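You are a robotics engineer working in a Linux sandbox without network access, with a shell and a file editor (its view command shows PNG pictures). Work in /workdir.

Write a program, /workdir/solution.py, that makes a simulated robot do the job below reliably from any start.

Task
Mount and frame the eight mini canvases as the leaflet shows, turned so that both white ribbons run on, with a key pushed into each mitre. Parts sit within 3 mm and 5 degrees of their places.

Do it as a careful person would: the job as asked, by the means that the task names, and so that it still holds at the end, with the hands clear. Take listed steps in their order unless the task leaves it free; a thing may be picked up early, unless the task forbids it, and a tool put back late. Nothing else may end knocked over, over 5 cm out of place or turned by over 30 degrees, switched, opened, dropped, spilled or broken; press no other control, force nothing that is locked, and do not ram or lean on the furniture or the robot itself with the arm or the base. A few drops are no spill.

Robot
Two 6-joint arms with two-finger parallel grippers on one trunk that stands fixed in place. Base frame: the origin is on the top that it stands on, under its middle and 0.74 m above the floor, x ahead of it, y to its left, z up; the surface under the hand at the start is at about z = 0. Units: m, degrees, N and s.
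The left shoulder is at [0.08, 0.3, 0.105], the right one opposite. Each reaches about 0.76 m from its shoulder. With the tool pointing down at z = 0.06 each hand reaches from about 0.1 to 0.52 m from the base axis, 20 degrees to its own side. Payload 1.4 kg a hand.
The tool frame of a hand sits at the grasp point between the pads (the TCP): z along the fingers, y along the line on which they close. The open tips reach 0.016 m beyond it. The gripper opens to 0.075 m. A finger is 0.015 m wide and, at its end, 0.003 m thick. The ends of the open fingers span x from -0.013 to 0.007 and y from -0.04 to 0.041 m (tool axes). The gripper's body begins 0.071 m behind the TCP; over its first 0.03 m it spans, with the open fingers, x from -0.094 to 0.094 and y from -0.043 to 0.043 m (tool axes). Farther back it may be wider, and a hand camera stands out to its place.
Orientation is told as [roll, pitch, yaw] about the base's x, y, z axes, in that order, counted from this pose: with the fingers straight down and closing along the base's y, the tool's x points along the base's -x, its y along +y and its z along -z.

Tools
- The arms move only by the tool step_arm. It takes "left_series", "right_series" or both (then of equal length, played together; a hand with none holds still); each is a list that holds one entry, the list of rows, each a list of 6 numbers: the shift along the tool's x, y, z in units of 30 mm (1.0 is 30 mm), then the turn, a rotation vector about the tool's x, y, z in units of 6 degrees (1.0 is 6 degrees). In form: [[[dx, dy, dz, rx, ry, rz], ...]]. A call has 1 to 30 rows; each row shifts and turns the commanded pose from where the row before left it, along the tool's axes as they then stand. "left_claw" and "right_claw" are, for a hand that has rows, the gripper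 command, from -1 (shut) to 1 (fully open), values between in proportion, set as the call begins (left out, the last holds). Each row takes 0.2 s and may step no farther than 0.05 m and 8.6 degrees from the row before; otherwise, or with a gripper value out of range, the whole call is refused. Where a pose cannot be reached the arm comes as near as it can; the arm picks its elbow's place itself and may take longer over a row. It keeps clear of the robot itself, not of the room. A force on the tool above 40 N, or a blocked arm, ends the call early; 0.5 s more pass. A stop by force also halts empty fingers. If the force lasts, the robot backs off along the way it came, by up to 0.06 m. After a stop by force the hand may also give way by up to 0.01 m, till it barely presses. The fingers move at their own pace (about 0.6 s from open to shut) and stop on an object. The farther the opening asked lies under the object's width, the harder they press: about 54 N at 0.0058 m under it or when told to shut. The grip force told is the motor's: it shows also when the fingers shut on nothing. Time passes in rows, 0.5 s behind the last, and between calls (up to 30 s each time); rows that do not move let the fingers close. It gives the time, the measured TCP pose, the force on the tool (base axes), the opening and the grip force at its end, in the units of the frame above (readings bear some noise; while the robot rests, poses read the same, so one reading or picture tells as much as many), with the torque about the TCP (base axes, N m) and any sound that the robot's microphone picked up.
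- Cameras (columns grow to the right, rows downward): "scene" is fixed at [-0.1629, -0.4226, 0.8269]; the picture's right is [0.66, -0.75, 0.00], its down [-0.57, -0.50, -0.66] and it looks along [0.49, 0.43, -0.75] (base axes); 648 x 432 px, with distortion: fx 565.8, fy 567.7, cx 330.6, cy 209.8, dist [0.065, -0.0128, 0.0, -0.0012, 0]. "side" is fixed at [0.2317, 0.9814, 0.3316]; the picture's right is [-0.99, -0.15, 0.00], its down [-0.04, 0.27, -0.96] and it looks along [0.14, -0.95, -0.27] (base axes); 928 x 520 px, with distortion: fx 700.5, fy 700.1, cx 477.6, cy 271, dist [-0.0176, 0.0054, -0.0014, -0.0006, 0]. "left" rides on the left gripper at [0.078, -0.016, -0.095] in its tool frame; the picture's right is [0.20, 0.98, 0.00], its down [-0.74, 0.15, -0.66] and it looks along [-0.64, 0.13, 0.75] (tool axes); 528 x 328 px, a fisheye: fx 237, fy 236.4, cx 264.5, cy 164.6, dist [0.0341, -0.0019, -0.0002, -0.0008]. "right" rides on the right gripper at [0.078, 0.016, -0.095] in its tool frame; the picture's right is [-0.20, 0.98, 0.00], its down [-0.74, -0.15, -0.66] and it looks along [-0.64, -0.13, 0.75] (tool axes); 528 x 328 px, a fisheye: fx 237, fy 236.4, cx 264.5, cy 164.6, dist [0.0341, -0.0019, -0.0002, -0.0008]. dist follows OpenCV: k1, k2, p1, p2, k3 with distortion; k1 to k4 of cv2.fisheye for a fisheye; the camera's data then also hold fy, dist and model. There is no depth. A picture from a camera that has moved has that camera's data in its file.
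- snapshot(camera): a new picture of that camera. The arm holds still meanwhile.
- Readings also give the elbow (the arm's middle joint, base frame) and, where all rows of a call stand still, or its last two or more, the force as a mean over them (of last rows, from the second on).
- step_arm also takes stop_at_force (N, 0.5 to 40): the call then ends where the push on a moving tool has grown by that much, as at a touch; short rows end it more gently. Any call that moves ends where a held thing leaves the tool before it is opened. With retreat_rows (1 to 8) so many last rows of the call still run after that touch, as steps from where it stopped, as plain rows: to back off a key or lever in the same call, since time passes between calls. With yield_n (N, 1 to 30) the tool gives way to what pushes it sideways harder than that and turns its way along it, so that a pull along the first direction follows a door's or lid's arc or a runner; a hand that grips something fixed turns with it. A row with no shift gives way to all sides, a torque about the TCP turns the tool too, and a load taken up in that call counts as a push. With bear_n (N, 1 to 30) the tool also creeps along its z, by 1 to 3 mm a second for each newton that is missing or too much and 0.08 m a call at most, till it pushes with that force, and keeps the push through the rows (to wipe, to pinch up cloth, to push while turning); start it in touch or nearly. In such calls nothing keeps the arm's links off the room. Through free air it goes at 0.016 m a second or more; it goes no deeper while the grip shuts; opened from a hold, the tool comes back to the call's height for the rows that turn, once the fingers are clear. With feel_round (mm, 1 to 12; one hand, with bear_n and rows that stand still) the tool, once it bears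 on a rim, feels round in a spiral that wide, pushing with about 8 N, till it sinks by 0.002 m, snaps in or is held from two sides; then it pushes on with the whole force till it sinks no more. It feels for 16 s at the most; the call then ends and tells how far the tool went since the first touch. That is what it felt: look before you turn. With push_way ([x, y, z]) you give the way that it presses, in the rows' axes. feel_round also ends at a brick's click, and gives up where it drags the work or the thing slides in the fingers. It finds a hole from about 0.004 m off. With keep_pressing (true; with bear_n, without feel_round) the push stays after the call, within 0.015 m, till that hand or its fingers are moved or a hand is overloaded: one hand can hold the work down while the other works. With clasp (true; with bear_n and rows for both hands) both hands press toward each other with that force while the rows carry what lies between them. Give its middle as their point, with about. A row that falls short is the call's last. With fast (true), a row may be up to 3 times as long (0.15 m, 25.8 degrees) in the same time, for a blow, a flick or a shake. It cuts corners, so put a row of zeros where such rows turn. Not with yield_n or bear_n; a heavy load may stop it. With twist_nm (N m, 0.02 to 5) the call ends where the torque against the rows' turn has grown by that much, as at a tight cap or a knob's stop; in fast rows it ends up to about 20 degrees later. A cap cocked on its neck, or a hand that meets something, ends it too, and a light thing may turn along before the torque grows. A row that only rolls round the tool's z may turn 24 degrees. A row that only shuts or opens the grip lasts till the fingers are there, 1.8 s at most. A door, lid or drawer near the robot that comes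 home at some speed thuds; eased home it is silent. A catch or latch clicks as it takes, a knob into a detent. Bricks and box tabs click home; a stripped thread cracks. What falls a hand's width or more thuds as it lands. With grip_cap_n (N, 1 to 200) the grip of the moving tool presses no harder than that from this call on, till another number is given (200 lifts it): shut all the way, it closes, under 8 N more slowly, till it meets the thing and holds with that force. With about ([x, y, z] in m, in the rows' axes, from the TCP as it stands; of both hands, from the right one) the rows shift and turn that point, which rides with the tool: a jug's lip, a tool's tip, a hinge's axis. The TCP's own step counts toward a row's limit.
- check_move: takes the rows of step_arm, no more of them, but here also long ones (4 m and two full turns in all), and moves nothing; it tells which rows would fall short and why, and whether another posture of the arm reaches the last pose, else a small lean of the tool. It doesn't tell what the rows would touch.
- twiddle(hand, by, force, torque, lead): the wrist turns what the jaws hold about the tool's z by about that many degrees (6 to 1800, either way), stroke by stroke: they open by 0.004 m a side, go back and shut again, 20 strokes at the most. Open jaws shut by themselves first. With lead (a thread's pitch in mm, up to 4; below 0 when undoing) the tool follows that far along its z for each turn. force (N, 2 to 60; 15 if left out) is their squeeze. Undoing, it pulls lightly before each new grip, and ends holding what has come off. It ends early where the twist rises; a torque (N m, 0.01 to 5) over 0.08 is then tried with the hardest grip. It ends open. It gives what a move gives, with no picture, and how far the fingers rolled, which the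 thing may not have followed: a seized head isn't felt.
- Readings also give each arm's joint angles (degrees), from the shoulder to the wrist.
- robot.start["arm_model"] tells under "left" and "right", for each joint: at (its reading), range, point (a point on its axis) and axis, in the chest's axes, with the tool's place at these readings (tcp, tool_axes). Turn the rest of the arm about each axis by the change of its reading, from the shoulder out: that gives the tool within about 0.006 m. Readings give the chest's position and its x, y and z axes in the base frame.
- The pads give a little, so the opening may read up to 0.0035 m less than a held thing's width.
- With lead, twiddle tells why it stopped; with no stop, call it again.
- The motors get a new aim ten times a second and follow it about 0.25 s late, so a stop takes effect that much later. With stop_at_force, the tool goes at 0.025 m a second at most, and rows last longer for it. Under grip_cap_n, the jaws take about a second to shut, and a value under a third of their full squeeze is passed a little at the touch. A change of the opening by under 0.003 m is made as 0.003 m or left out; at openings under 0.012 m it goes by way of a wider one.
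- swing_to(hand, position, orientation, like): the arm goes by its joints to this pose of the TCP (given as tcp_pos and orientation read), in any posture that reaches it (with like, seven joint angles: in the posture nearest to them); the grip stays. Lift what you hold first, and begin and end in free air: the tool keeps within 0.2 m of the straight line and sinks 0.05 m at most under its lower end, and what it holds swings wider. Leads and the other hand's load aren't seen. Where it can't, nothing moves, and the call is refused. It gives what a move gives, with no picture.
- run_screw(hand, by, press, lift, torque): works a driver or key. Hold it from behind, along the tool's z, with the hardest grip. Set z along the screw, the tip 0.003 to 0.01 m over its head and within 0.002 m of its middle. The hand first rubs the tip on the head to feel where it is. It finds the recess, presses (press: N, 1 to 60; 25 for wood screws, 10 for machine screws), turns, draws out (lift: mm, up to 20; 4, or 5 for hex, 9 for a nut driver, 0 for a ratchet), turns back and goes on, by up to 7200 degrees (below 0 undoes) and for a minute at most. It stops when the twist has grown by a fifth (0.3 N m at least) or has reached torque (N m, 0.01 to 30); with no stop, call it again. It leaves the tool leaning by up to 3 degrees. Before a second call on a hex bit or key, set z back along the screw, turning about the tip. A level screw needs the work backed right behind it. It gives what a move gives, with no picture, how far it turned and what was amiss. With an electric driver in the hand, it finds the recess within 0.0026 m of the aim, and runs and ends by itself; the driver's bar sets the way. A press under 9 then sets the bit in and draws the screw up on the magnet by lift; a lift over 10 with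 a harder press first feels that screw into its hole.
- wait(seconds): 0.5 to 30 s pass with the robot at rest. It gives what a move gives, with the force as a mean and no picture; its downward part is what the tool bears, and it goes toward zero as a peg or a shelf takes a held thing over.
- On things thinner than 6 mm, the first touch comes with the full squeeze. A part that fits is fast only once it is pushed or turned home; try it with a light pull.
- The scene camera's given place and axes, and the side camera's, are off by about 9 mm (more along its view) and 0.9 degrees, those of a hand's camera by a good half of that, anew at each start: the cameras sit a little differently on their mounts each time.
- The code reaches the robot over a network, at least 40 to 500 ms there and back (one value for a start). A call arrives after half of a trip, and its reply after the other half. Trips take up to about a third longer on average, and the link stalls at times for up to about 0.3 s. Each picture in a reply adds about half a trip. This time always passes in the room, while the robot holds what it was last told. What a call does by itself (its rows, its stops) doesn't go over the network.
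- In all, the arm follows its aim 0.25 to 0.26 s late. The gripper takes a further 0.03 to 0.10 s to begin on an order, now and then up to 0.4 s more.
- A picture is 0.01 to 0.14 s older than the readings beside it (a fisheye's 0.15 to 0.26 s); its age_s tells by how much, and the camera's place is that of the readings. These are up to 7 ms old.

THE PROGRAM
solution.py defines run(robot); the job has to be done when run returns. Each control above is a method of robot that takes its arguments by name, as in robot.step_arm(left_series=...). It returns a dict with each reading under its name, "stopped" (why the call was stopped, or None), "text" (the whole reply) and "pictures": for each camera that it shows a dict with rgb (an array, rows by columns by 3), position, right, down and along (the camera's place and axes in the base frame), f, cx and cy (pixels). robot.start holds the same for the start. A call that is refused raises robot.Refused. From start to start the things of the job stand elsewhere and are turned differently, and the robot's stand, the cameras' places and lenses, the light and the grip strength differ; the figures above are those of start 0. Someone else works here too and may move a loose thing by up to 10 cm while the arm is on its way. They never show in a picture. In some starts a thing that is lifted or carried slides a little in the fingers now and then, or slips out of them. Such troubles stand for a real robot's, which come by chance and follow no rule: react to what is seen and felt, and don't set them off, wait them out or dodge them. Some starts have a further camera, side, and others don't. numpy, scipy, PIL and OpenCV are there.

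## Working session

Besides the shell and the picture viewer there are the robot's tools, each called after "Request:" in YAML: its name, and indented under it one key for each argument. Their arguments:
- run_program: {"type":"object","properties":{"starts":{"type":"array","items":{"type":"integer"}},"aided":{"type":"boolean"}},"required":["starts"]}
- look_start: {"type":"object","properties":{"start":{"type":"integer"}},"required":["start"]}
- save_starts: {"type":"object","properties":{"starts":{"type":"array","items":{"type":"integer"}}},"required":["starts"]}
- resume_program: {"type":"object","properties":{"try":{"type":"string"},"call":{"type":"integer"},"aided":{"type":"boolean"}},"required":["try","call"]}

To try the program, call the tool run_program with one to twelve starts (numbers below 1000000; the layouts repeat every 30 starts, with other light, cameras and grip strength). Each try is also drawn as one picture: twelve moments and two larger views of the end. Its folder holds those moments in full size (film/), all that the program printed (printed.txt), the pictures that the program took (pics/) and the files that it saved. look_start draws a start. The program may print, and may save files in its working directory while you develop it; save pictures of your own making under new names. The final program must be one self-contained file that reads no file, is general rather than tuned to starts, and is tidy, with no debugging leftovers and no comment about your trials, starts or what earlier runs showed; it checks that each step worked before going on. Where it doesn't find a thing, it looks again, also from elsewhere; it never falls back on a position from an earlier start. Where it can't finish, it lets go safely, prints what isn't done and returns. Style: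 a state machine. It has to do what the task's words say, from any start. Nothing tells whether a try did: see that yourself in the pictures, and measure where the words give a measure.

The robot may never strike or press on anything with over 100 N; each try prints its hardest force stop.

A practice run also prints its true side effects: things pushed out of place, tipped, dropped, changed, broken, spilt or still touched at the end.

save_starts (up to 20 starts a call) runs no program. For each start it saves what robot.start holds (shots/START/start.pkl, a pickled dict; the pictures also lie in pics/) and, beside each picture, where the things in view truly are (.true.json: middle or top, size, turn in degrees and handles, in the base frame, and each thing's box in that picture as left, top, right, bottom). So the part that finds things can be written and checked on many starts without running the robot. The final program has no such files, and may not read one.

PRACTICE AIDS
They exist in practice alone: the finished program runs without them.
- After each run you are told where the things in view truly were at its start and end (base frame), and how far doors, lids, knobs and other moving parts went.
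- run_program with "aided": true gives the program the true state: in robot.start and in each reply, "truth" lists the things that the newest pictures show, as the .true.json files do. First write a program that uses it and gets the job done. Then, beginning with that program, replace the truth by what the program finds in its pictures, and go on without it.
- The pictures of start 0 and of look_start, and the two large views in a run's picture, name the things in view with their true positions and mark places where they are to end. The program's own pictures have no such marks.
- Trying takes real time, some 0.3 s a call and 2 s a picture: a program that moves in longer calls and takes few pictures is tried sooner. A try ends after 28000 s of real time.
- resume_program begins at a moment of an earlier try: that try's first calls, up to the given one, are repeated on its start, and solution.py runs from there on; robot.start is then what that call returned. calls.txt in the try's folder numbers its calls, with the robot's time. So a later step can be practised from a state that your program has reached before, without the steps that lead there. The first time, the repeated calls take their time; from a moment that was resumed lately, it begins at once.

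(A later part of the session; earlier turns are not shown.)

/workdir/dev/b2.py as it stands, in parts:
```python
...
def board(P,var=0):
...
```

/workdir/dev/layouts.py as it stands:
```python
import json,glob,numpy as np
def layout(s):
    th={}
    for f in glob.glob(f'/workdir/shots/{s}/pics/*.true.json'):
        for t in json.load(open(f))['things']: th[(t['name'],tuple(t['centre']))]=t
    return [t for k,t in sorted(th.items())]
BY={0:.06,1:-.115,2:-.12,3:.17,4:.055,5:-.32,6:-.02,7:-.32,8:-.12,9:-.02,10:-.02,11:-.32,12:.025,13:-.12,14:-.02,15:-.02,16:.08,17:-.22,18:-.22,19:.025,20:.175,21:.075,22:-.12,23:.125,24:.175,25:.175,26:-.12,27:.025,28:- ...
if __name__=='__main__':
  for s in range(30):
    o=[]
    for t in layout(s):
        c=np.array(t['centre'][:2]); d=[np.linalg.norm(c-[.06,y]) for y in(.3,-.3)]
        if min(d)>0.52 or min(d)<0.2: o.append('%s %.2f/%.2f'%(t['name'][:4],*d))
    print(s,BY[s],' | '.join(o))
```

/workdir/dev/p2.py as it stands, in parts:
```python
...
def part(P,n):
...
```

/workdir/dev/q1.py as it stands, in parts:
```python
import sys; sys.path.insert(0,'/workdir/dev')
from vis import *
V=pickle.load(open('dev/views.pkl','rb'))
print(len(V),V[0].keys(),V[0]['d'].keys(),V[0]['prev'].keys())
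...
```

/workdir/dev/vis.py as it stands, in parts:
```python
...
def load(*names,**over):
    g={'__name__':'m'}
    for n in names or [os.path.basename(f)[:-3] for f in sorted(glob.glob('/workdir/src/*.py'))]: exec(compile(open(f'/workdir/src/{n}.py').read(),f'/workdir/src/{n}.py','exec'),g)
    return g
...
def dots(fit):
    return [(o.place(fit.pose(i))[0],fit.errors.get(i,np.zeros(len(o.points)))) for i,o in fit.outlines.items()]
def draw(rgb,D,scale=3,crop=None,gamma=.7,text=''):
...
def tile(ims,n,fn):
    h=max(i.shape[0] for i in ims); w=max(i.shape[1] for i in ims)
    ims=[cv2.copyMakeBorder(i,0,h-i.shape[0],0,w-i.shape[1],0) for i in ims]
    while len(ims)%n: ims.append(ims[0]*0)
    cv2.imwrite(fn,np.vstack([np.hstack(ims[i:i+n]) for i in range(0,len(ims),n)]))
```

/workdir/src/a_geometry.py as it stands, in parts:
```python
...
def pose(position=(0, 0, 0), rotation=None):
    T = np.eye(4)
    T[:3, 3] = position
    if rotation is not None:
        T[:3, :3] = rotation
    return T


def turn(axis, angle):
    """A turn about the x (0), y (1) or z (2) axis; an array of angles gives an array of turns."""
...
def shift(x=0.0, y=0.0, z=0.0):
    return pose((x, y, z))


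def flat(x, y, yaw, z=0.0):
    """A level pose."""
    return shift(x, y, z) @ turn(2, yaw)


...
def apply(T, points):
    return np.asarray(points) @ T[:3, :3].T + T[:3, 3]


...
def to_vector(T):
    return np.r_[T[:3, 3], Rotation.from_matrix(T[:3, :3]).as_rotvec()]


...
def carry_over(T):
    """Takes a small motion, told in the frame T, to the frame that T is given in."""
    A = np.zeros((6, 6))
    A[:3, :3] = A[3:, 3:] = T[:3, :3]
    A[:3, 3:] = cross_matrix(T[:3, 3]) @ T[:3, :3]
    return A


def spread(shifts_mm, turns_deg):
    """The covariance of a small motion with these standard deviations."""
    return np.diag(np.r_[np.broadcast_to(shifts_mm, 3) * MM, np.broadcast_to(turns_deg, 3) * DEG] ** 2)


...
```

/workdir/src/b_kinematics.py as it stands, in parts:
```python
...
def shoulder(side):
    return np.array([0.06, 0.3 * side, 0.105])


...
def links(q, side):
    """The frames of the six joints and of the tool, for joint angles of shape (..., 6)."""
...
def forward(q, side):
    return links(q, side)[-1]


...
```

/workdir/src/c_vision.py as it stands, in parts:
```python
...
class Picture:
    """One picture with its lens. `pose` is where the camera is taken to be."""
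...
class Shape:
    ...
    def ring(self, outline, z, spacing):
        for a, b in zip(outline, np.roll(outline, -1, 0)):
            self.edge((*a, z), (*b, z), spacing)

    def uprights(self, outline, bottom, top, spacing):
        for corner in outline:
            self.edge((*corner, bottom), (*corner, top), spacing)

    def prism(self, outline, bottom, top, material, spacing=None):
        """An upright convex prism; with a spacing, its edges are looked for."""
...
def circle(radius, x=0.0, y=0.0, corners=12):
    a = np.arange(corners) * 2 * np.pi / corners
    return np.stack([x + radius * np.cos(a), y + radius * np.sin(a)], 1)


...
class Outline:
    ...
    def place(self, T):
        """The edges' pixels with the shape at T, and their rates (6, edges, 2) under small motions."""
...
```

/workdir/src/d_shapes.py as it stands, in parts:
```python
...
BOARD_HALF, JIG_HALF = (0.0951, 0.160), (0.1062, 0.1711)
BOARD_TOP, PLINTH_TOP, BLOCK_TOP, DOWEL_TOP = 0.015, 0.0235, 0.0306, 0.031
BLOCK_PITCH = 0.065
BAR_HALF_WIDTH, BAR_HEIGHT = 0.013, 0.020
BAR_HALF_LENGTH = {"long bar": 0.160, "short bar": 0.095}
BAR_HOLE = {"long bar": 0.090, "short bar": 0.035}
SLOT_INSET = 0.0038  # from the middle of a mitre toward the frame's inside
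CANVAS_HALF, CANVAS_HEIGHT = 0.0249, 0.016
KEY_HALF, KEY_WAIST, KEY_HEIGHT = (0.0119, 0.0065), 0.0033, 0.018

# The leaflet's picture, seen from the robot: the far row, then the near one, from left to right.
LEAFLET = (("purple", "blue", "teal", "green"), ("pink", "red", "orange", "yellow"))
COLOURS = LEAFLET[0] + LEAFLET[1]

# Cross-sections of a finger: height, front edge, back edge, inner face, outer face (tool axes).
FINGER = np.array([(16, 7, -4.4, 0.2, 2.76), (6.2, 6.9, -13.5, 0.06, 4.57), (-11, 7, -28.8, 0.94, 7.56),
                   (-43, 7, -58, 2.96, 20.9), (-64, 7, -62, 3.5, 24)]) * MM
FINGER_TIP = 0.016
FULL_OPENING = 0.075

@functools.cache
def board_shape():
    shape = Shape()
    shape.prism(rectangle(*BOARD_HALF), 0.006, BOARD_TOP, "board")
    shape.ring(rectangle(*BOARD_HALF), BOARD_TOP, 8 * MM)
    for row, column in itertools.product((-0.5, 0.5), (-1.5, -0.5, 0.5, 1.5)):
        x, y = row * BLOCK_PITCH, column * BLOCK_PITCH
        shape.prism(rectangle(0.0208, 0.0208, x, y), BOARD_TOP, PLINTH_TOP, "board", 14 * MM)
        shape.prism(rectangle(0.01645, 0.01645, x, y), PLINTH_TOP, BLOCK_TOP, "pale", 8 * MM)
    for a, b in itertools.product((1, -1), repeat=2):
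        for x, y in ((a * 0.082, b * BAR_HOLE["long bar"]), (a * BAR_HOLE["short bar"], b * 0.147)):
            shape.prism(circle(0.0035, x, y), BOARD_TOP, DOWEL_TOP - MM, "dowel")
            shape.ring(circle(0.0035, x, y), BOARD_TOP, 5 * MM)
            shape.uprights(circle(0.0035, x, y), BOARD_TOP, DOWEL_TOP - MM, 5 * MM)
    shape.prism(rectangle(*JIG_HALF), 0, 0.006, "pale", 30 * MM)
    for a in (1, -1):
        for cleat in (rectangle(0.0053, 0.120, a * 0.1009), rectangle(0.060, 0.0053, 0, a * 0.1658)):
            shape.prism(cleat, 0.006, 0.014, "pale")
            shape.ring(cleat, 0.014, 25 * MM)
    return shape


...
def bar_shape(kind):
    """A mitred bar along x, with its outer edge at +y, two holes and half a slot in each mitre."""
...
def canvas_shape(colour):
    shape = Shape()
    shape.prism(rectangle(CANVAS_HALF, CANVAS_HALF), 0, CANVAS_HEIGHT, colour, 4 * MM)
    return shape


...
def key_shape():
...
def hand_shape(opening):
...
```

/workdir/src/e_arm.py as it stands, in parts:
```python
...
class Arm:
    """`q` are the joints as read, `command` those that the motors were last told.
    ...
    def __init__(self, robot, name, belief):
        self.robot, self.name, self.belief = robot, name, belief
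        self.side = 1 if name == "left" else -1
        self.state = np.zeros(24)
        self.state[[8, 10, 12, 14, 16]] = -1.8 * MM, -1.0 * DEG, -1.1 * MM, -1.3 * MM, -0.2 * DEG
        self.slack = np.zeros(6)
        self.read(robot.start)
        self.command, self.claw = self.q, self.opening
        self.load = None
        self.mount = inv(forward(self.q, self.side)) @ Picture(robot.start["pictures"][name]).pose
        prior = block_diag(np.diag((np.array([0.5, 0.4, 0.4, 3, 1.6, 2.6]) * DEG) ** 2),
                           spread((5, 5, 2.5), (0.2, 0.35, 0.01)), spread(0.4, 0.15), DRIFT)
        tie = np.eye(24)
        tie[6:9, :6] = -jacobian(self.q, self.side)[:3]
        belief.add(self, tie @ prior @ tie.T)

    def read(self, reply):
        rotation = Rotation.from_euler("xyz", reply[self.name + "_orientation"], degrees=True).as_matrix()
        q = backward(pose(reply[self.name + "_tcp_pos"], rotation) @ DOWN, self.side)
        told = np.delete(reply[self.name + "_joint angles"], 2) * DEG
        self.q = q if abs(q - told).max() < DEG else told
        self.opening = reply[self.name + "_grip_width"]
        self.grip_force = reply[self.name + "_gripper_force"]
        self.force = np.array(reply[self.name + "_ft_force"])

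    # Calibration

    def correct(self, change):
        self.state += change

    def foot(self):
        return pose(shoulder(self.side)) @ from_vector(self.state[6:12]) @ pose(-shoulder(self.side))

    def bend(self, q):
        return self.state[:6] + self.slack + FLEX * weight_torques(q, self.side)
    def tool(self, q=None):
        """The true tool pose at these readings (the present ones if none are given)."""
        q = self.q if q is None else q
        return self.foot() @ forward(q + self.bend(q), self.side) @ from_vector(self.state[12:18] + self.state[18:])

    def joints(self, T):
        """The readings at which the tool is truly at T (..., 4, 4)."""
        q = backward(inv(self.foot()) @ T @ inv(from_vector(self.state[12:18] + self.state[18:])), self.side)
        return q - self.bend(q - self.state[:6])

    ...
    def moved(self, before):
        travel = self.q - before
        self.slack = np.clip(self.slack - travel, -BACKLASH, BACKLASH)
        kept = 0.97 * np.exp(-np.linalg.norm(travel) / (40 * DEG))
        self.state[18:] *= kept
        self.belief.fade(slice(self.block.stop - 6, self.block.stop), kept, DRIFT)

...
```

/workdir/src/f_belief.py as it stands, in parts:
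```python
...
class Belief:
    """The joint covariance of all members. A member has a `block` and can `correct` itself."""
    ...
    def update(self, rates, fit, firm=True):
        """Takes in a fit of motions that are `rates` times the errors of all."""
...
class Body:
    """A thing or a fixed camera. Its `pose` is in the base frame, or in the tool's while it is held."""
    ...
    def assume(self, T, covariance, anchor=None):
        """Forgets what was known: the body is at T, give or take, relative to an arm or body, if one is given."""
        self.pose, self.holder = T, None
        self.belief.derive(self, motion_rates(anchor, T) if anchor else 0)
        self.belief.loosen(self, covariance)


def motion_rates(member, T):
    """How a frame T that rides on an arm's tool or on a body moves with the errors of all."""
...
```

View /workdir/v/a.png

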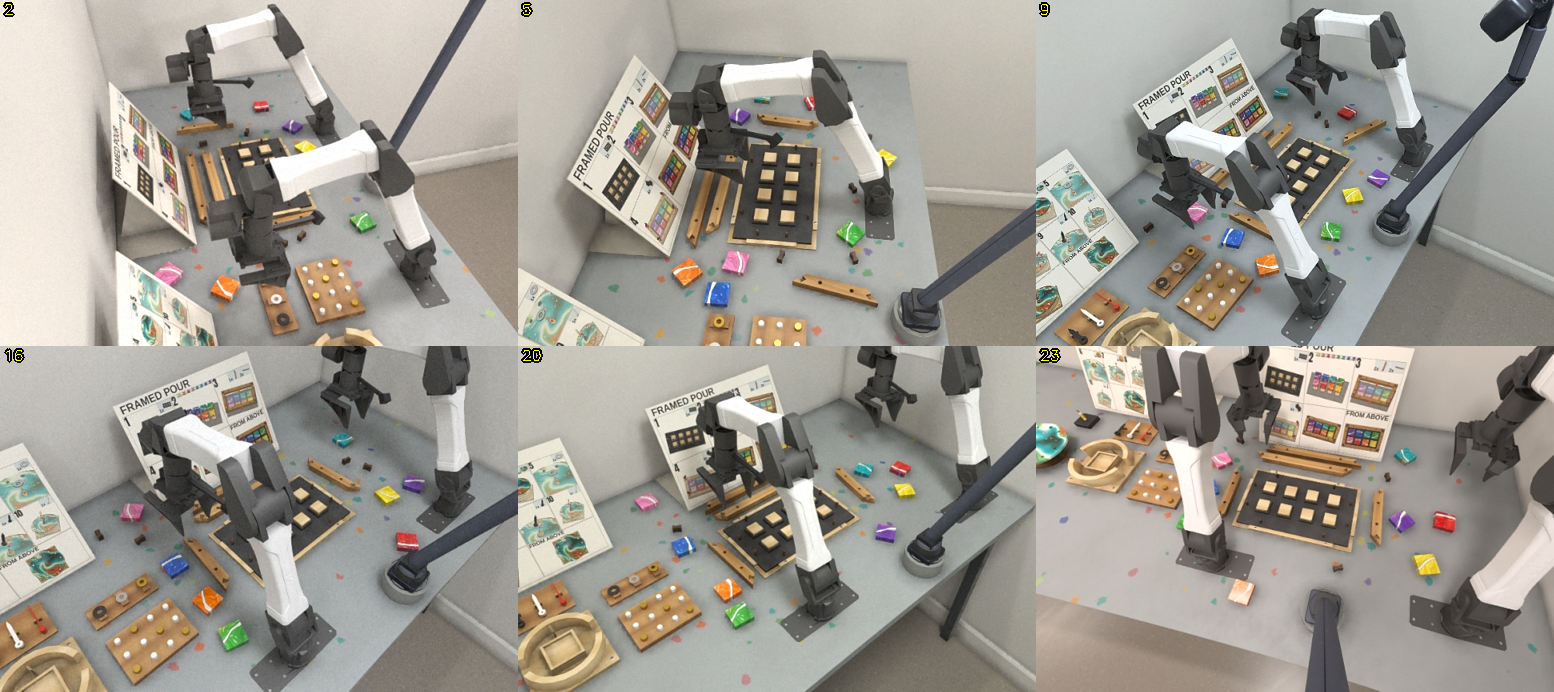

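```bash
cd /workdir && cat > src/g_scene.py <<'E'
# --------------------------------------------------------------------------------------
# The scene: the board and the parts, followed with the hand cameras
# --------------------------------------------------------------------------------------

ON_TABLE = spread((0, 0, 0.2), (0.08, 0.08, 0))
MODEL_ERROR = spread(0.07, 0.05)


def lying(shift_mm, turn_deg):
    """The covariance of a thing that lies on the table."""
    return ON_TABLE + spread((shift_mm, shift_mm, 0), (0, 0, turn_deg))


class Part(Body):
    """`seat` is its place in the board's axes, from the time that it has been put there."""

    def __init__(self, belief, kind, colour=None):
        if kind == "canvas":
            shape, self.size = canvas_shape(colour), (CANVAS_HALF, CANVAS_HALF, CANVAS_HEIGHT)
        elif kind == "key":
            shape, self.size = key_shape(), (*KEY_HALF, KEY_HEIGHT)
        else:
            shape, self.size = bar_shape(kind), (BAR_HALF_LENGTH[kind], BAR_HALF_WIDTH, BAR_HEIGHT)
        super().__init__(belief, shape)
        self.kind, self.colour, self.seat = kind, colour, None
        self.name = f"{colour} canvas" if colour else kind

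    def box(self, T=None):
        x, y, height = self.size
        return (self.place() if T is None else T) @ shift(z=height / 2), (x, y, height / 2)


class Scene:
    def __init__(self, robot):
        self.robot, self.belief = robot, Belief()
        self.arms = [Arm(robot, name, self.belief) for name in ("left", "right")]
        self.board = Body(self.belief, board_shape())
        self.parts = [Part(self.belief, "canvas", colour) for colour in COLOURS]
        self.parts += [Part(self.belief, kind) for kind in ["short bar"] * 2 + ["long bar"] * 2 + ["key"] * 4]

    def other(self, arm):
        return self.arms[arm is self.arms[0]]

    def known(self):
        return [body for body in [self.board] + self.parts if body.pose is not None]

    def snapshot(self, arm):
        picture = Picture(self.robot.snapshot(camera=arm.name)["pictures"][arm.name])
        picture.pose = arm.camera()
        return picture

    def find_mount(self, arm, picture):
        """Finds how the camera sits on the hand from the outline of the open fingers."""
        picture.pose = arm.nominal_mount
        lever = carry_over(arm.nominal_mount)
        fit = Fit(picture, [(hand_shape(FULL_OPENING), np.eye(4))], lever @ spread((3, 3, 6), 0.35) @ lever.T)
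        if fit.shares[0] > 0.6:
            arm.mount = inv(fit.pose()) @ arm.nominal_mount
        return fit.shares[0] > 0.6

    def hiding(self, arm, but=()):
        """What may hide things from this arm's camera."""
        hand = (hand_shape(round(arm.finger_gap(), 4)), arm.tool())
        return [hand] + [(body.shape, body.place()) for body in self.known() if body not in but]

    def match(self, arm, picture, bodies):
        picture.pose = arm.camera()
        rates = np.vstack([motion_rates(body, body.place()) - motion_rates(arm, body.place()) for body in bodies])
        covariance = rates @ self.belief.covariance @ rates.T + block_diag(*[MODEL_ERROR] * len(bodies))
        return rates, Fit(picture, [(body.shape, body.place()) for body in bodies], covariance,
                          self.hiding(arm, bodies))

    def observe(self, arm, picture, bodies, least=0.55):
        """Corrects the belief with those of the bodies that the picture shows, and returns them."""
        bodies, settled = list(bodies), False
        while bodies:
            rates, fit = self.match(arm, picture, bodies)
            shown = [body for body, share, count in zip(bodies, fit.shares, fit.counts) if share > least and count > 7]
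            if not shown:
                break
            if len(shown) < len(fit.outlines):
                bodies = shown
                continue
            settled = settled or abs(fit.motion.reshape(-1, 6) / np.repeat((2 * MM, DEG), 3)).max() < 1
            self.belief.update(rates, fit, firm=settled)
            if settled:
                return shown
            settled = True
        return []

    def nearby(self, arm, reach=0.24):
        """The known things near a hand's camera."""
        camera = arm.camera()[:3, 3]
        near = [part for part in self.parts if part.pose is not None
                and box_distance(camera[None], [part.box()])[0] < reach]
        return [self.board] + near


def box_distance(points, boxes):
    """How far each point is from the nearest of the (pose, half sizes) boxes."""
    frames, halves = np.array([T for T, _ in boxes]), np.array([half for _, half in boxes])
    local = points @ frames[:, :3, :3] - frames[:, None, :3, 3] @ frames[:, :3, :3]
    beyond = abs(local) - halves[:, None]
    return (np.sqrt((np.maximum(beyond, 0) ** 2).sum(-1)) + np.minimum(beyond.max(-1), 0)).min(0)


E
cat > src/h_planner.py <<'E'
# --------------------------------------------------------------------------------------
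# Planning: clearances, ways through the air, grips
# --------------------------------------------------------------------------------------

PARKED = np.array([0, -30, 100, 70, 90, 0]) * DEG
PINCH = np.array([-0.001, 0, 0.011])  # the middle of the pads' ends, in the tool's axes
GRIP_WIDTH = {"canvas": 2 * CANVAS_HALF, "long bar": 2 * BAR_HALF_WIDTH, "short bar": 2 * BAR_HALF_WIDTH,
              "key": 2 * KEY_HALF[0]}
TIP_HEIGHT = {"canvas": 0.005, "long bar": 0.007, "short bar": 0.007, "key": 0.008}
PICK_GAP, RELEASE_GAP = 0.016, 0.006  # how much wider than the part the fingers stand
PICK_HOVER, PLACE_HOVER = 0.05, 0.035
AIR_GAP, TIGHT_GAP = 0.012, 0.0012

ARM_BALLS = {  # link: balls (x, y, z, radius) with some room to spare
    1: np.array([(0, 0, z, 0.05) for z in (0.06, 0.12, 0.18, 0.264)]),
    2: np.array([(-0.06, 0, z, 0.045) for z in (0.04, 0.11, 0.18, 0.245)]),
    3: np.array([(0, 0, 0.04, 0.045), (-0.05, 0, 0.074, 0.042), (-0.09, 0, 0.074, 0.042)]),
}


@functools.cache
def hand_balls(opening, side):
    balls = [(x, y, -0.085, 0.036) for x in (-0.07, -0.043, -0.016) for y in (-0.035, 0.035)]
    balls += [(-0.044, 0, -0.13, 0.045), (-0.044, 0, -0.166, 0.045),
              (0.08, -0.016 * side, -0.097, 0.029), (0.035, -0.008 * side, -0.11, 0.022)]
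    for z in (0.0148, 0.011, 0.006, -0.002, -0.011, -0.025, -0.043):
        front, back, inner, outer = (np.interp(-z, -FINGER[:, 0], FINGER[:, i]) for i in range(1, 5))
        radius = (outer - inner) / 2
        balls += [(x, sign * (opening / 2 + inner + radius), z, radius)
                  for x in np.linspace(front - radius, back + radius, 3) for sign in (1, -1)]
    return np.array(balls)


def load_balls(part, in_hand):
    """Points round a part that is held at this pose in the tool's axes."""
    x, y, height = part.size
    points = list(itertools.product(np.linspace(-x, x, 2 + int(x / 0.012)), (-y, y), (0, height)))
    return np.c_[apply(in_hand, points), np.zeros(len(points))]


def arm_balls(arm, q, hand):
    """The balls (postures, n, 4) of an arm whose hand is covered by the balls `hand`; these come last."""
    frames, placed = links(q + arm.bend(q), arm.side), []
    for link, balls in [*ARM_BALLS.items(), (6, hand)]:
        T = arm.foot() @ frames[link]
        centres = balls[:, :3] @ T[:, :3, :3].transpose(0, 2, 1) + T[:, None, :3, 3]
        placed.append(np.concatenate([centres, np.broadcast_to(balls[:, 3:], (len(q), len(balls), 1))], -1))
    return np.concatenate(placed, 1)


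def ball_gaps(a, b):
    return (np.linalg.norm(a[:, :, None, :3] - b[:, None, :, :3], axis=-1) - a[:, :, None, 3] - b[:, None, :, 3]
            ).min((1, 2))


def standing(x, y, half_x, half_y, height):
    return shift(x, y, height / 2), (half_x, half_y, height / 2)


def bench_boxes(board):
    """What stands round the board: the walls, and the leaflets on their stands."""
    boxes = [standing(0.925, 0, 0.5, 2, 2), standing(0, -1.11, 2, 0.5, 2)]
    for y, half in ((0, 0.225), (0.69, 0.3)):
        boxes += [(shift(0.24, y) @ turn(1, 35 * DEG) @ shift(0.04, 0, 0.16), (0.04, half, 0.17)),
                  standing(0.38, y, 0.06, half, 0.11)]
    return [(board @ T, half) for T, half in boxes]


def board_boxes(board):
    boxes = [standing(0, 0, *JIG_HALF, BOARD_TOP)]
    boxes += [standing(x, y, 0.017, 0.017, BLOCK_TOP) for x, y in BLOCKS]
    boxes += [standing(x, y, 0.004, 0.004, DOWEL_TOP) for x, y in DOWELS]
    return [(board @ T, half) for T, half in boxes]


class Room:
    """What an arm has to keep clear of. With `parked`, the other arm is taken to be out of the way."""

    def __init__(self, scene, arm, without=(), parked=False):
        self.arm, other = arm, scene.other(arm)
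        self.tall = [standing(0, 0, 0.03, 0.03, 1), standing(*shoulder(other.side)[:2], 0.045, 0.045, 0.15)]
        self.low = [standing(0, 0, 0.05, 0.05, 0.06)]
        self.low += [standing(*shoulder(side)[:2], 0.038, 0.1, 0.004) for side in (1, -1)]
        self.low += [part.box() for part in scene.parts if part.pose is not None and not part.holder
                     and part not in without]
        if scene.board.pose is not None:
            self.tall += bench_boxes(scene.board.pose)
            self.low += board_boxes(scene.board.pose)
        self.foot = [standing(*shoulder(arm.side)[:2], 0.04, 0.04, 0.14)]
        body = hand_balls(FULL_OPENING, other.side)
        self.other = arm_balls(other, (PARKED if parked else other.q)[None], np.vstack([body[:10], body[10::7]]))

    def gaps(self, q, opening, load=None):
        """The least clearance at each of the postures q."""
        hand = hand_balls(round(opening, 3), self.arm.side)
        hand = hand if load is None else np.vstack([hand, load])
        balls = arm_balls(self.arm, q, hand)
        centres, radii = balls[..., :3].reshape(-1, 3), balls[..., 3].ravel()
        gaps = np.minimum(box_distance(centres, self.tall), centres[:, 2]) - radii
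        low = centres[:, 2] - radii < 0.08
        if low.any():
            gaps[low] = np.minimum(gaps[low], box_distance(centres[low], self.low) - radii[low])
        gaps = gaps.reshape(len(q), -1).min(1)
        own = balls[:, -len(hand):]
        foot = box_distance(own[..., :3].reshape(-1, 3), self.foot).reshape(len(q), -1) - own[..., 3]
        return np.minimum.reduce([gaps, foot.min(1), ball_gaps(own, balls[:, :3]) + 0.012,
                                  ball_gaps(balls, self.other) - 0.01])

    def is_free(self, path, opening, load):
        """Whether a way through joint waypoints is clear and keeps above the things on the table."""
        steps = [np.linspace(a, b, int(abs((b - a) * (1, 1, 1, 0.6, 0.5, 0.4)).max() / (2.5 * DEG)) + 2)
                 for a, b in itertools.pairwise(path)]
        q = np.vstack(steps)
        hand = hand_balls(round(opening, 3), self.arm.side)
        balls = arm_balls(self.arm, q, hand if load is None else np.vstack([hand, load]))
        heights = (balls[..., 2] - balls[..., 3]).min(1)
        if heights.min() < min(0.045, heights[0], heights[-1]) - 0.002:
            return False
        least = min(AIR_GAP, self.gaps(q[[0, -1]], opening, load).min() - 0.001)
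        return all(self.gaps(q[first::3], opening, load).min() >= least for first in range(min(3, len(q))))

    def way(self, start, goal, opening, load=None):
        """Joint waypoints from start to goal, or None."""
        def raised(q, angle):
            return q - np.array([0, 1, 0, -0.6, 0, 0]) * angle * DEG

        def length(path):
            return np.linalg.norm(np.diff(path, axis=0) * (1, 1, 0.8, 0.5, 0.5, 0.4), axis=1).sum()

        chance, middle = np.random.default_rng(0), (start + goal) / 2
        paths = [[], *([raised(middle, a)] for a in (5, 12)), *([raised(start, a), raised(goal, a)] for a in (6, 14))]
        for _ in range(150):
            ends = [q + chance.random() * (PARKED - q) * (0, 1, 1, 1, 1, 0) for q in (start, goal)]
            ends = np.array(ends) + chance.normal(size=(2, 6)) * np.array([12, 6, 8, 8, 5, 20]) * DEG
            paths.append(list(ends) if chance.random() < 0.6 else [ends.mean(0)])
        paths = [np.array([start, *np.clip(np.reshape(vias, (-1, 6)), JOINT_LOW + 3 * DEG, JOINT_HIGH - 3 * DEG), goal])
                 for vias in paths]
        return next((path[1:] for path in sorted(paths, key=length) if self.is_free(path, opening, load)), None)


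def strain(q):
    """How awkward postures are: infinite beyond the arm's limits, small in the middle of them."""
    margin = np.minimum(q - JOINT_LOW, JOINT_HIGH - q).min(-1)
    bend = q[..., 2] - np.arctan2(FOREARM_DROP, FOREARM)
    cost = (np.maximum(0, 1 - margin / (12 * DEG)) ** 2 + 3 * np.maximum(0, 1 - bend / (55 * DEG)) ** 2
            + 0.5 * ((q[..., 4] - np.pi / 2) / (45 * DEG)) ** 2 + 0.1 * (q[..., 1] / (60 * DEG)) ** 2)
    return np.where((margin > 2.5 * DEG) & (bend > 10 * DEG), cost, np.inf)


@functools.cache
def grips(kind):
    """Tool poses in a part's axes, and what speaks against each."""
    yaws = {"canvas": (0, 90, 180, 270), "key": (90, 270)}.get(kind, (0, 180))
    offsets = {"canvas": {0: 0, 0.014: 1.0}, "key": {0: 0},
               "long bar": {0.025: 0, 0.045: 0.3, 0.065: 0.8, 0: 0.5, -0.025: 1.0, -0.05: 1.5},
               "short bar": {0: 0, 0.02: 0.2, -0.02: 0.2, 0.04: 0.8}}[kind]
    tips = np.array([(FINGER[0, i], 0, FINGER_TIP) for i in (1, 2)])
    poses, costs = [], []
    for yaw, pitch, offset in itertools.product(yaws, (0, -10, 10, 20, 28, 36, 44), offsets):
        tilted = DOWN @ turn(1, -pitch * DEG)
        x, z = apply(tilted, PINCH)[0], apply(tilted, tips)[:, 2].min()
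        poses.append(turn(2, yaw * DEG) @ shift(-x - offset, 0, TIP_HEIGHT[kind] - z) @ tilted)
        costs.append(offsets[offset] + (pitch / 30) ** 2)
    return np.array(poses), np.array(costs)


def pick_poses(tool):
    """From the hover down to the grip, along the fingers."""
    return tool[..., None, :, :] @ np.array([shift(z=-PICK_HOVER * share) for share in (1, 0.5, 0.2, 0)])


def place_poses(tool):
    """From the hover straight down to the place."""
    return np.array([shift(z=PLACE_HOVER * share) for share in (1, 0.5, 0.2, 0)]) @ tool[..., None, :, :]


class Carry:
    """One arm takes a part with a grip (a tool pose in the part's axes) and puts it at `goal`."""

    def __init__(self, arm, grip, goal, cost):
        self.arm, self.grip, self.goal, self.cost = arm, grip, goal, cost


def plan_carries(scene, part, starts, goals):
    """Yields the ways, easiest first, to take the part from one of the start poses to one of the goals.

    Each comes with the index of its start and of its goal.
    """
    poses, costs = grips(part.kind)
    width, rooms, totals = GRIP_WIDTH[part.kind], [], []
    for arm in scene.arms:
        rooms.append(Room(scene, arm, [part], parked=True))
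        taking = strain(arm.joints(pick_poses(np.array(starts)[:, None] @ poses))).max(-1)
        putting = strain(arm.joints(place_poses(np.array(goals)[:, None] @ poses))).max(-1)
        totals.append(costs + 0.5 * taking[:, None] + putting[None])

    @functools.cache
    def can_take(a, start, g):
        q = scene.arms[a].joints(pick_poses(starts[start] @ poses[g]))
        return rooms[a].gaps(q, width + PICK_GAP).min() > TIGHT_GAP

    @functools.cache
    def can_put(a, goal, g):
        q = scene.arms[a].joints(place_poses(goals[goal] @ poses[g]))
        return (rooms[a].gaps(q, width + RELEASE_GAP).min() > TIGHT_GAP
                and rooms[a].gaps(q[:1], width, load_balls(part, inv(poses[g])))[0] > 0.006)

    totals = np.array(totals)
    for index in np.argsort(totals, axis=None)[:np.isfinite(totals).sum()]:
        a, start, goal, g = np.unravel_index(index, totals.shape)
        if can_take(a, start, g) and can_put(a, goal, g):
            yield Carry(scene.arms[a], poses[g], goals[goal], totals[a, start, goal, g]), start, goal


E
python - <<'E'
import re
p='/workdir/src/d_shapes.py'; s=open(p).read()
s=s.replace('BLOCK_PITCH = 0.065\n','')
s=s.replace('''SLOT_INSET =''','''BLOCKS = list(itertools.product((0.0325, -0.0325), (0.0975, 0.0325, -0.0325, -0.0975)))
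DOWELS = [(a * x, b * y) for x, y in ((0.082, 0.090), (0.035, 0.147)) for a in (1, -1) for b in (1, -1)]
FRAME_HALF = (0.082, 0.147)  # to the bars' middle lines
SLOT_INSET =''',1)
s=s.replace('''    for row, column in itertools.product((-0.5, 0.5), (-1.5, -0.5, 0.5, 1.5)):
        x, y = row * BLOCK_PITCH, column * BLOCK_PITCH
''','''    for x, y in BLOCKS:
''')
s=s.replace('''    for a, b in itertools.product((1, -1), repeat=2):
        for x, y in ((a * 0.082, b * BAR_HOLE["long bar"]), (a * BAR_HOLE["short bar"], b * 0.147)):
            shape.prism(circle(0.0035, x, y), BOARD_TOP, DOWEL_TOP - MM, "dowel")
            shape.ring(circle(0.0035, x, y), BOARD_TOP, 5 * MM)
            shape.uprights(circle(0.0035, x, y), BOARD_TOP, DOWEL_TOP - MM, 5 * MM)
''','''    for x, y in DOWELS:
        shape.prism(circle(0.0035, x, y), BOARD_TOP, DOWEL_TOP - MM, "dowel")
        shape.ring(circle(0.0035, x, y), BOARD_TOP, 5 * MM)
        shape.uprights(circle(0.0035, x, y), BOARD_TOP, DOWEL_TOP - MM, 5 * MM)
''')
s=s.replace('''# The leaflet's picture, seen from the robot: the far row, then the near one, from left to right.
LEAFLET = (("purple", "blue", "teal", "green"), ("pink", "red", "orange", "yellow"))
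COLOURS = LEAFLET[0] + LEAFLET[1]
''','''# The leaflet's picture, seen from the robot: the far row, then the near one, from left to right.
COLOURS = ("purple", "blue", "teal", "green", "pink", "red", "orange", "yellow")
''')
s=s.replace('''@functools.cache
def board_shape():''','''def seats(kind, colour=None):
    """The places, in the board's axes, that such a part may take."""
    if kind == "canvas":
        return [flat(*BLOCKS[COLOURS.index(colour)], -90 * DEG, PLINTH_TOP)]
    if kind == "long bar":
        return [flat(a * FRAME_HALF[0], 0, -a * 90 * DEG, BOARD_TOP) for a in (1, -1)]
    if kind == "short bar":
        return [flat(0, b * FRAME_HALF[1], (1 - b) * 90 * DEG, BOARD_TOP) for b in (1, -1)]
    x, y = np.array(FRAME_HALF) - SLOT_INSET * np.sqrt(0.5)
    return [flat(a * x, b * y, -a * b * 45 * DEG + flip, BOARD_TOP)
            for a in (1, -1) for b in (1, -1) for flip in (0, np.pi)]


@functools.cache
def board_shape():''')
open(p,'w').write(s)
p='/workdir/src/e_arm.py'; s=open(p).read()
s=s.replace('''        self.mount = inv(forward(self.q, self.side)) @ Picture(robot.start["pictures"][name]).pose
''','''        self.nominal_mount = inv(forward(self.q, self.side)) @ Picture(robot.start["pictures"][name]).pose
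        self.mount = self.nominal_mount
''')
s=s.replace('''    # Calibration
''','''    def finger_gap(self):
        return GRIP_WIDTH[self.load.kind] if self.load else max(self.opening, 0)

    # Calibration
''')
open(p,'w').write(s)
E
cat > dev/fake.py <<'E'
import sys; sys.path.insert(0,'/workdir/dev')
from vis import *
from layouts import layout,BY
class Fake:
    class Refused(Exception): pass
    def __init__(s,n): s.start=pickle.load(open(f'/workdir/shots/{n}/start.pkl','rb'))
def true_by(n):
    L=[t for t in layout(n) if t['name']=='long frame bar']
    return BY[n]
def fill(g,scene,n,sd=(6,4)):
    used=set()
    for t in layout(n):
        nm=t['name'].replace(' mini','').replace(' frame','').replace('bow-tie ','')
        p=next((p for p in scene.parts if p.name==nm and p not in used),None)
        if p is None: continue
        used.add(p); p.assume(g['flat'](*t['centre'][:2],t['yaw']*g['DEG']),g['lying'](*sd))
E
cat > dev/q3.py <<'E'
from fake import *
import time
g=load(); globals().update(g)
V=pickle.load(open('dev/views.pkl','rb'))
for s in (0,25,29):
    R=Fake(s); sc=Scene(R)
    for a in sc.arms:
        t=time.time(); ok=sc.find_mount(a,Picture(R.start['pictures'][a.name])); print(a.name,ok,(to_vector(inv(a.nominal_mount)@a.mount)*np.repeat([1e3,1/DEG],3)).round(1),round(time.time()-t,2))
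    sc.board.assume(flat(.32,BY[s],0),lying(10,1)); fill(g,sc,s,(1,1))
    ims=[]
    for v in [v for v in V if v['s']==s and v['tag']=='view'][::3]:
        a=sc.arms[v['k']=='right']; q0=a.q; a.read(v['prev']); a.moved(q0); pic=Picture(v['d']); T0=a.tool(); t=time.time()
        B=sc.nearby(a,.3); sh=sc.observe(a,pic,B); dt=time.time()-t
        _,f=sc.match(a,pic,B)
        print(s,a.name,len(B),len(sh),(to_vector(inv(T0)@a.tool())*np.repeat([1e3,1/DEG],3)).round(1),round(dt,2),f.shares.round(2))
        ims.append(draw(pic.rgb,dots(f),1.5,(0,0,528,220)))
    print(to_vector(sc.board.pose).round(4))
    if s==0: tile(ims[:8:2]+ims[-8::2],2,'v/a.png')
E
python dev/q3.py
```

```text
left True [-5.  -1.8 -0.8  0.2  0.   0.2] 0.04
right True [ 1.5  0.5 13.2 -0.1  0.1 -0.1] 0.02
0 left 8 3 [2.5 5.3 4.  3.  1.  3. ] 0.33 [0.93 0.   0.   0.   0.   0.86 0.88 0.  ]
0 left 7 3 [ 0.3 -0.8  0.2  0.1  0.1  0.5] 0.08 [0.98 0.   0.   0.78 0.95 0.   0.  ]
0 left 9 6 [ 1.1 -1.   0.2  0.1  0.3 -0. ] 0.33 [0.93 0.   0.99 0.8  0.59 0.76 0.96 0.   1.  ]
0 left 8 3 [ 0.9 -0.8  1.1  0.2  0.3  0. ] 0.15 [0.98 0.   0.   0.91 0.   0.96 0.   0.  ]
0 left 8 4 [-0.5  0.8 -1.4 -0.4 -0.1 -0.1] 0.17 [0.96 0.   0.99 0.   0.78 0.85 0.   0.  ]
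0 left 7 3 [ 0.2 -0.6  1.1  0.2  0.  -0. ] 0.09 [0.99 0.   0.   1.   1.   0.   0.  ]
0 left 8 4 [ 0.3 -0.2  0.4  0.2  0.1  0.1] 0.1 [0.98 0.   0.78 0.   0.84 0.94 0.   0.  ]
0 left 4 1 [-0.7  0.8 -0.4 -0.3 -0.1 -0. ] 0.06 [0.93 0.   0.   0.  ]
0 left 9 3 [ 0.8 -0.1 -0.1  0.  -0.1  0.1] 0.22 [0.92 0.   0.   0.   1.   0.91 0.97 0.   0.  ]
0 right 10 3 [-6.9  9.5 -4.1  1.7 -3.3  1.8] 0.35 [0.85 0.   0.   0.   0.   0.   0.87 0.92 0.   0.  ]
0 right 9 5 [ 1.6  0.9 -0.6 -0.4  0.1  0.1] 0.24 [0.88 0.84 0.   0.82 0.   1.   0.88 0.   0.  ]
0 right 10 3 [ 1.6 -1.9 -0.1  0.1  0.1  0.4] 0.3 [0.89 0.   0.   0.   0.   0.48 0.94 0.88 0.   0.  ]
0 right 8 4 [ 0.9 -1.6  0.5  0.2  0.2 -0.3] 0.25 [0.83 0.   0.   0.73 0.94 0.88 0.   0.  ]
0 right 6 3 [ 0.2 -0.4 -0.1  0.1  0.1 -0. ] 0.18 [0.91 0.   0.83 0.   1.   0.99]
0 right 5 3 [-0.1  1.3  0.7 -0.   0.1  0.1] 0.09 [0.84 0.   0.   0.84 0.94]
0 right 9 5 [-1.1 -0.6  0.6 -0.  -0.2  0. ] 0.11 [0.92 1.   0.   0.98 0.   0.97 0.88 0.   0.  ]
0 right 9 4 [ 0.4 -3.   0.2  0.3  0.3  0.2] 0.21 [0.91 0.   0.89 0.   0.   1.   0.94 0.   0.  ]
0 right 8 4 [ 0.  -0.1 -0.9  0.2 -0.2  0.1] 0.1 [0.94 0.   0.   0.   0.94 0.99 0.94 0.  ]
[ 3.196e-01  7.490e-02 -3.000e-04  2.000e-04  3.800e-03 -8.000e-04]
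left True [ 4.7  0.2 -5.6  0.2  0.5 -0.3] 0.02
right True [ 2.6 -3.   4.6 -0.  -0.2 -0. ] 0.02
25 left 4 1 [ 2.3  3.3  1.7 -0.3  0.9  1.3] 0.25 [0.94 0.   0.   0.  ]
25 left 8 4 [ 1.7 -1.8 -1.2 -0.3  0.3  0.2] 0.26 [0.94 0.   0.84 0.   0.   0.   0.95 0.95]
25 left 5 2 [-0.9  1.2 -0.1 -0.2 -0.1 -0.2] 0.14 [0.92 0.   0.6  0.   0.93]
25 left 5 2 [ 1.  -1.1 -0.4  0.4  0.3  0.4] 0.13 [0.94 0.   0.93 0.   0.  ]
25 left 4 2 [-0.   0.3  0.  -0.1 -0.   0. ] 0.08 [0.94 0.   0.   0.95]
25 left 4 3 [-0.   1.3 -0.2 -0.   0.1  0.1] 0.17 [0.91 0.   0.95 0.93]
25 left 7 4 [-1.4 -0.7  1.3  0.3  0.2  0.3] 0.22 [0.95 0.   0.   0.   0.89 0.95 0.9 ]
25 left 4 2 [ 0.8 -0.1  0.2 -0.1  0.1 -0.1] 0.08 [0.93 0.   0.   0.93]
25 left 6 3 [ 1.  -0.2 -0.4  0.1  0.  -0.1] 0.1 [0.94 0.   0.   0.   0.97 0.94]
25 right 8 3 [-1.3  1.6  1.1 -0.9 -1.6  0.7] 0.33 [0.8  0.   0.   0.   0.98 0.92 0.   0.  ]
25 right 9 5 [ 1.2 -2.  -0.8  0.2 -0.   0.4] 0.26 [0.9  0.   0.   0.   0.   0.77 0.95 0.96 1.  ]
25 right 6 4 [-0.3  0.5  0.7  0.1 -0.1  0.1] 0.09 [0.9  0.   0.61 0.   0.89 0.98]
25 right 10 6 [ 0.8 -0.   0.1 -0.1  0.2 -0.1] 0.11 [0.87 0.   0.   0.   0.   0.73 0.94 0.95 1.   0.98]
25 right 9 4 [ 0.9 -0.8 -0.6  0.2  0.1  0.1] 0.11 [0.91 0.   0.   0.9  0.   0.   0.98 0.96 0.  ]
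25 right 10 5 [ 0.6 -0.2 -0.1 -0.  -0.  -0. ] 0.12 [0.9  0.   0.   0.89 0.   0.   0.96 0.94 1.   0.  ]
25 right 5 2 [ 0.5 -2.  -0.6  0.2 -0.2  0.6] 0.13 [0.9  0.   0.   0.   0.93]
25 right 5 4 [ 1.5  2.3  0.6 -0.1  0.2 -0.3] 0.17 [0.9  0.77 0.   0.77 0.86]
25 right 10 4 [-0.2 -1.1 -0.2  0.2  0.2 -0.2] 0.22 [0.82 0.   0.   0.   0.   0.   0.93 0.93 0.98 0.  ]
[ 3.199e-01  1.748e-01 -3.000e-04  3.000e-04  3.500e-03  3.000e-04]
left True [-0.3 -3.4 12.7 -0.   0.3 -0.4] 0.02
right True [-1.9 -1.4 -6.  -0.2  0.2  0. ] 0.02
29 right 3 1 [ 1.8 10.3 -1.1 -2.  -1.9  1. ] 0.33 [0.96 0.   1.  ]
29 right 3 2 [-0.2  0.2  0.9 -0.4 -0.  -0.1] 0.18 [0.95 0.   0.95]
29 right 9 4 [-0.5  0.5  0.9  0.   0.1 -0.2] 0.12 [0.96 0.   0.   0.   0.   0.99 0.99 0.95 0.  ]
29 right 7 6 [-0.1 -0.2 -0.2  0.2 -0.   0.1] 0.11 [0.96 0.94 0.   0.85 0.96 0.98 1.  ]
29 right 7 4 [ 2.5  0.3 -1.5  0.2 -0.1  0.2] 0.18 [0.98 0.9  0.93 0.95 0.   0.   0.  ]
29 right 6 4 [ 0.   0.5  0.1  0.2  0.1 -0.1] 0.09 [0.98 0.95 0.   0.95 0.   0.96]
29 right 6 4 [-1.4 -0.2  0.5  0.1 -0.2  0.2] 0.21 [0.99 1.   0.   0.95 0.94 0.  ]
29 right 3 1 [ 0.3  1.4  0.3 -0.2  0.  -0.4] 0.07 [0.97 0.   0.  ]
29 right 6 3 [0.1 0.8 0.1 0.  0.  0.1] 0.1 [0.94 0.   0.   0.97 0.98 0.  ]
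[ 3.195e-01 -3.249e-01 -2.000e-04 -1.100e-03  1.200e-03 -1.700e-03]
```

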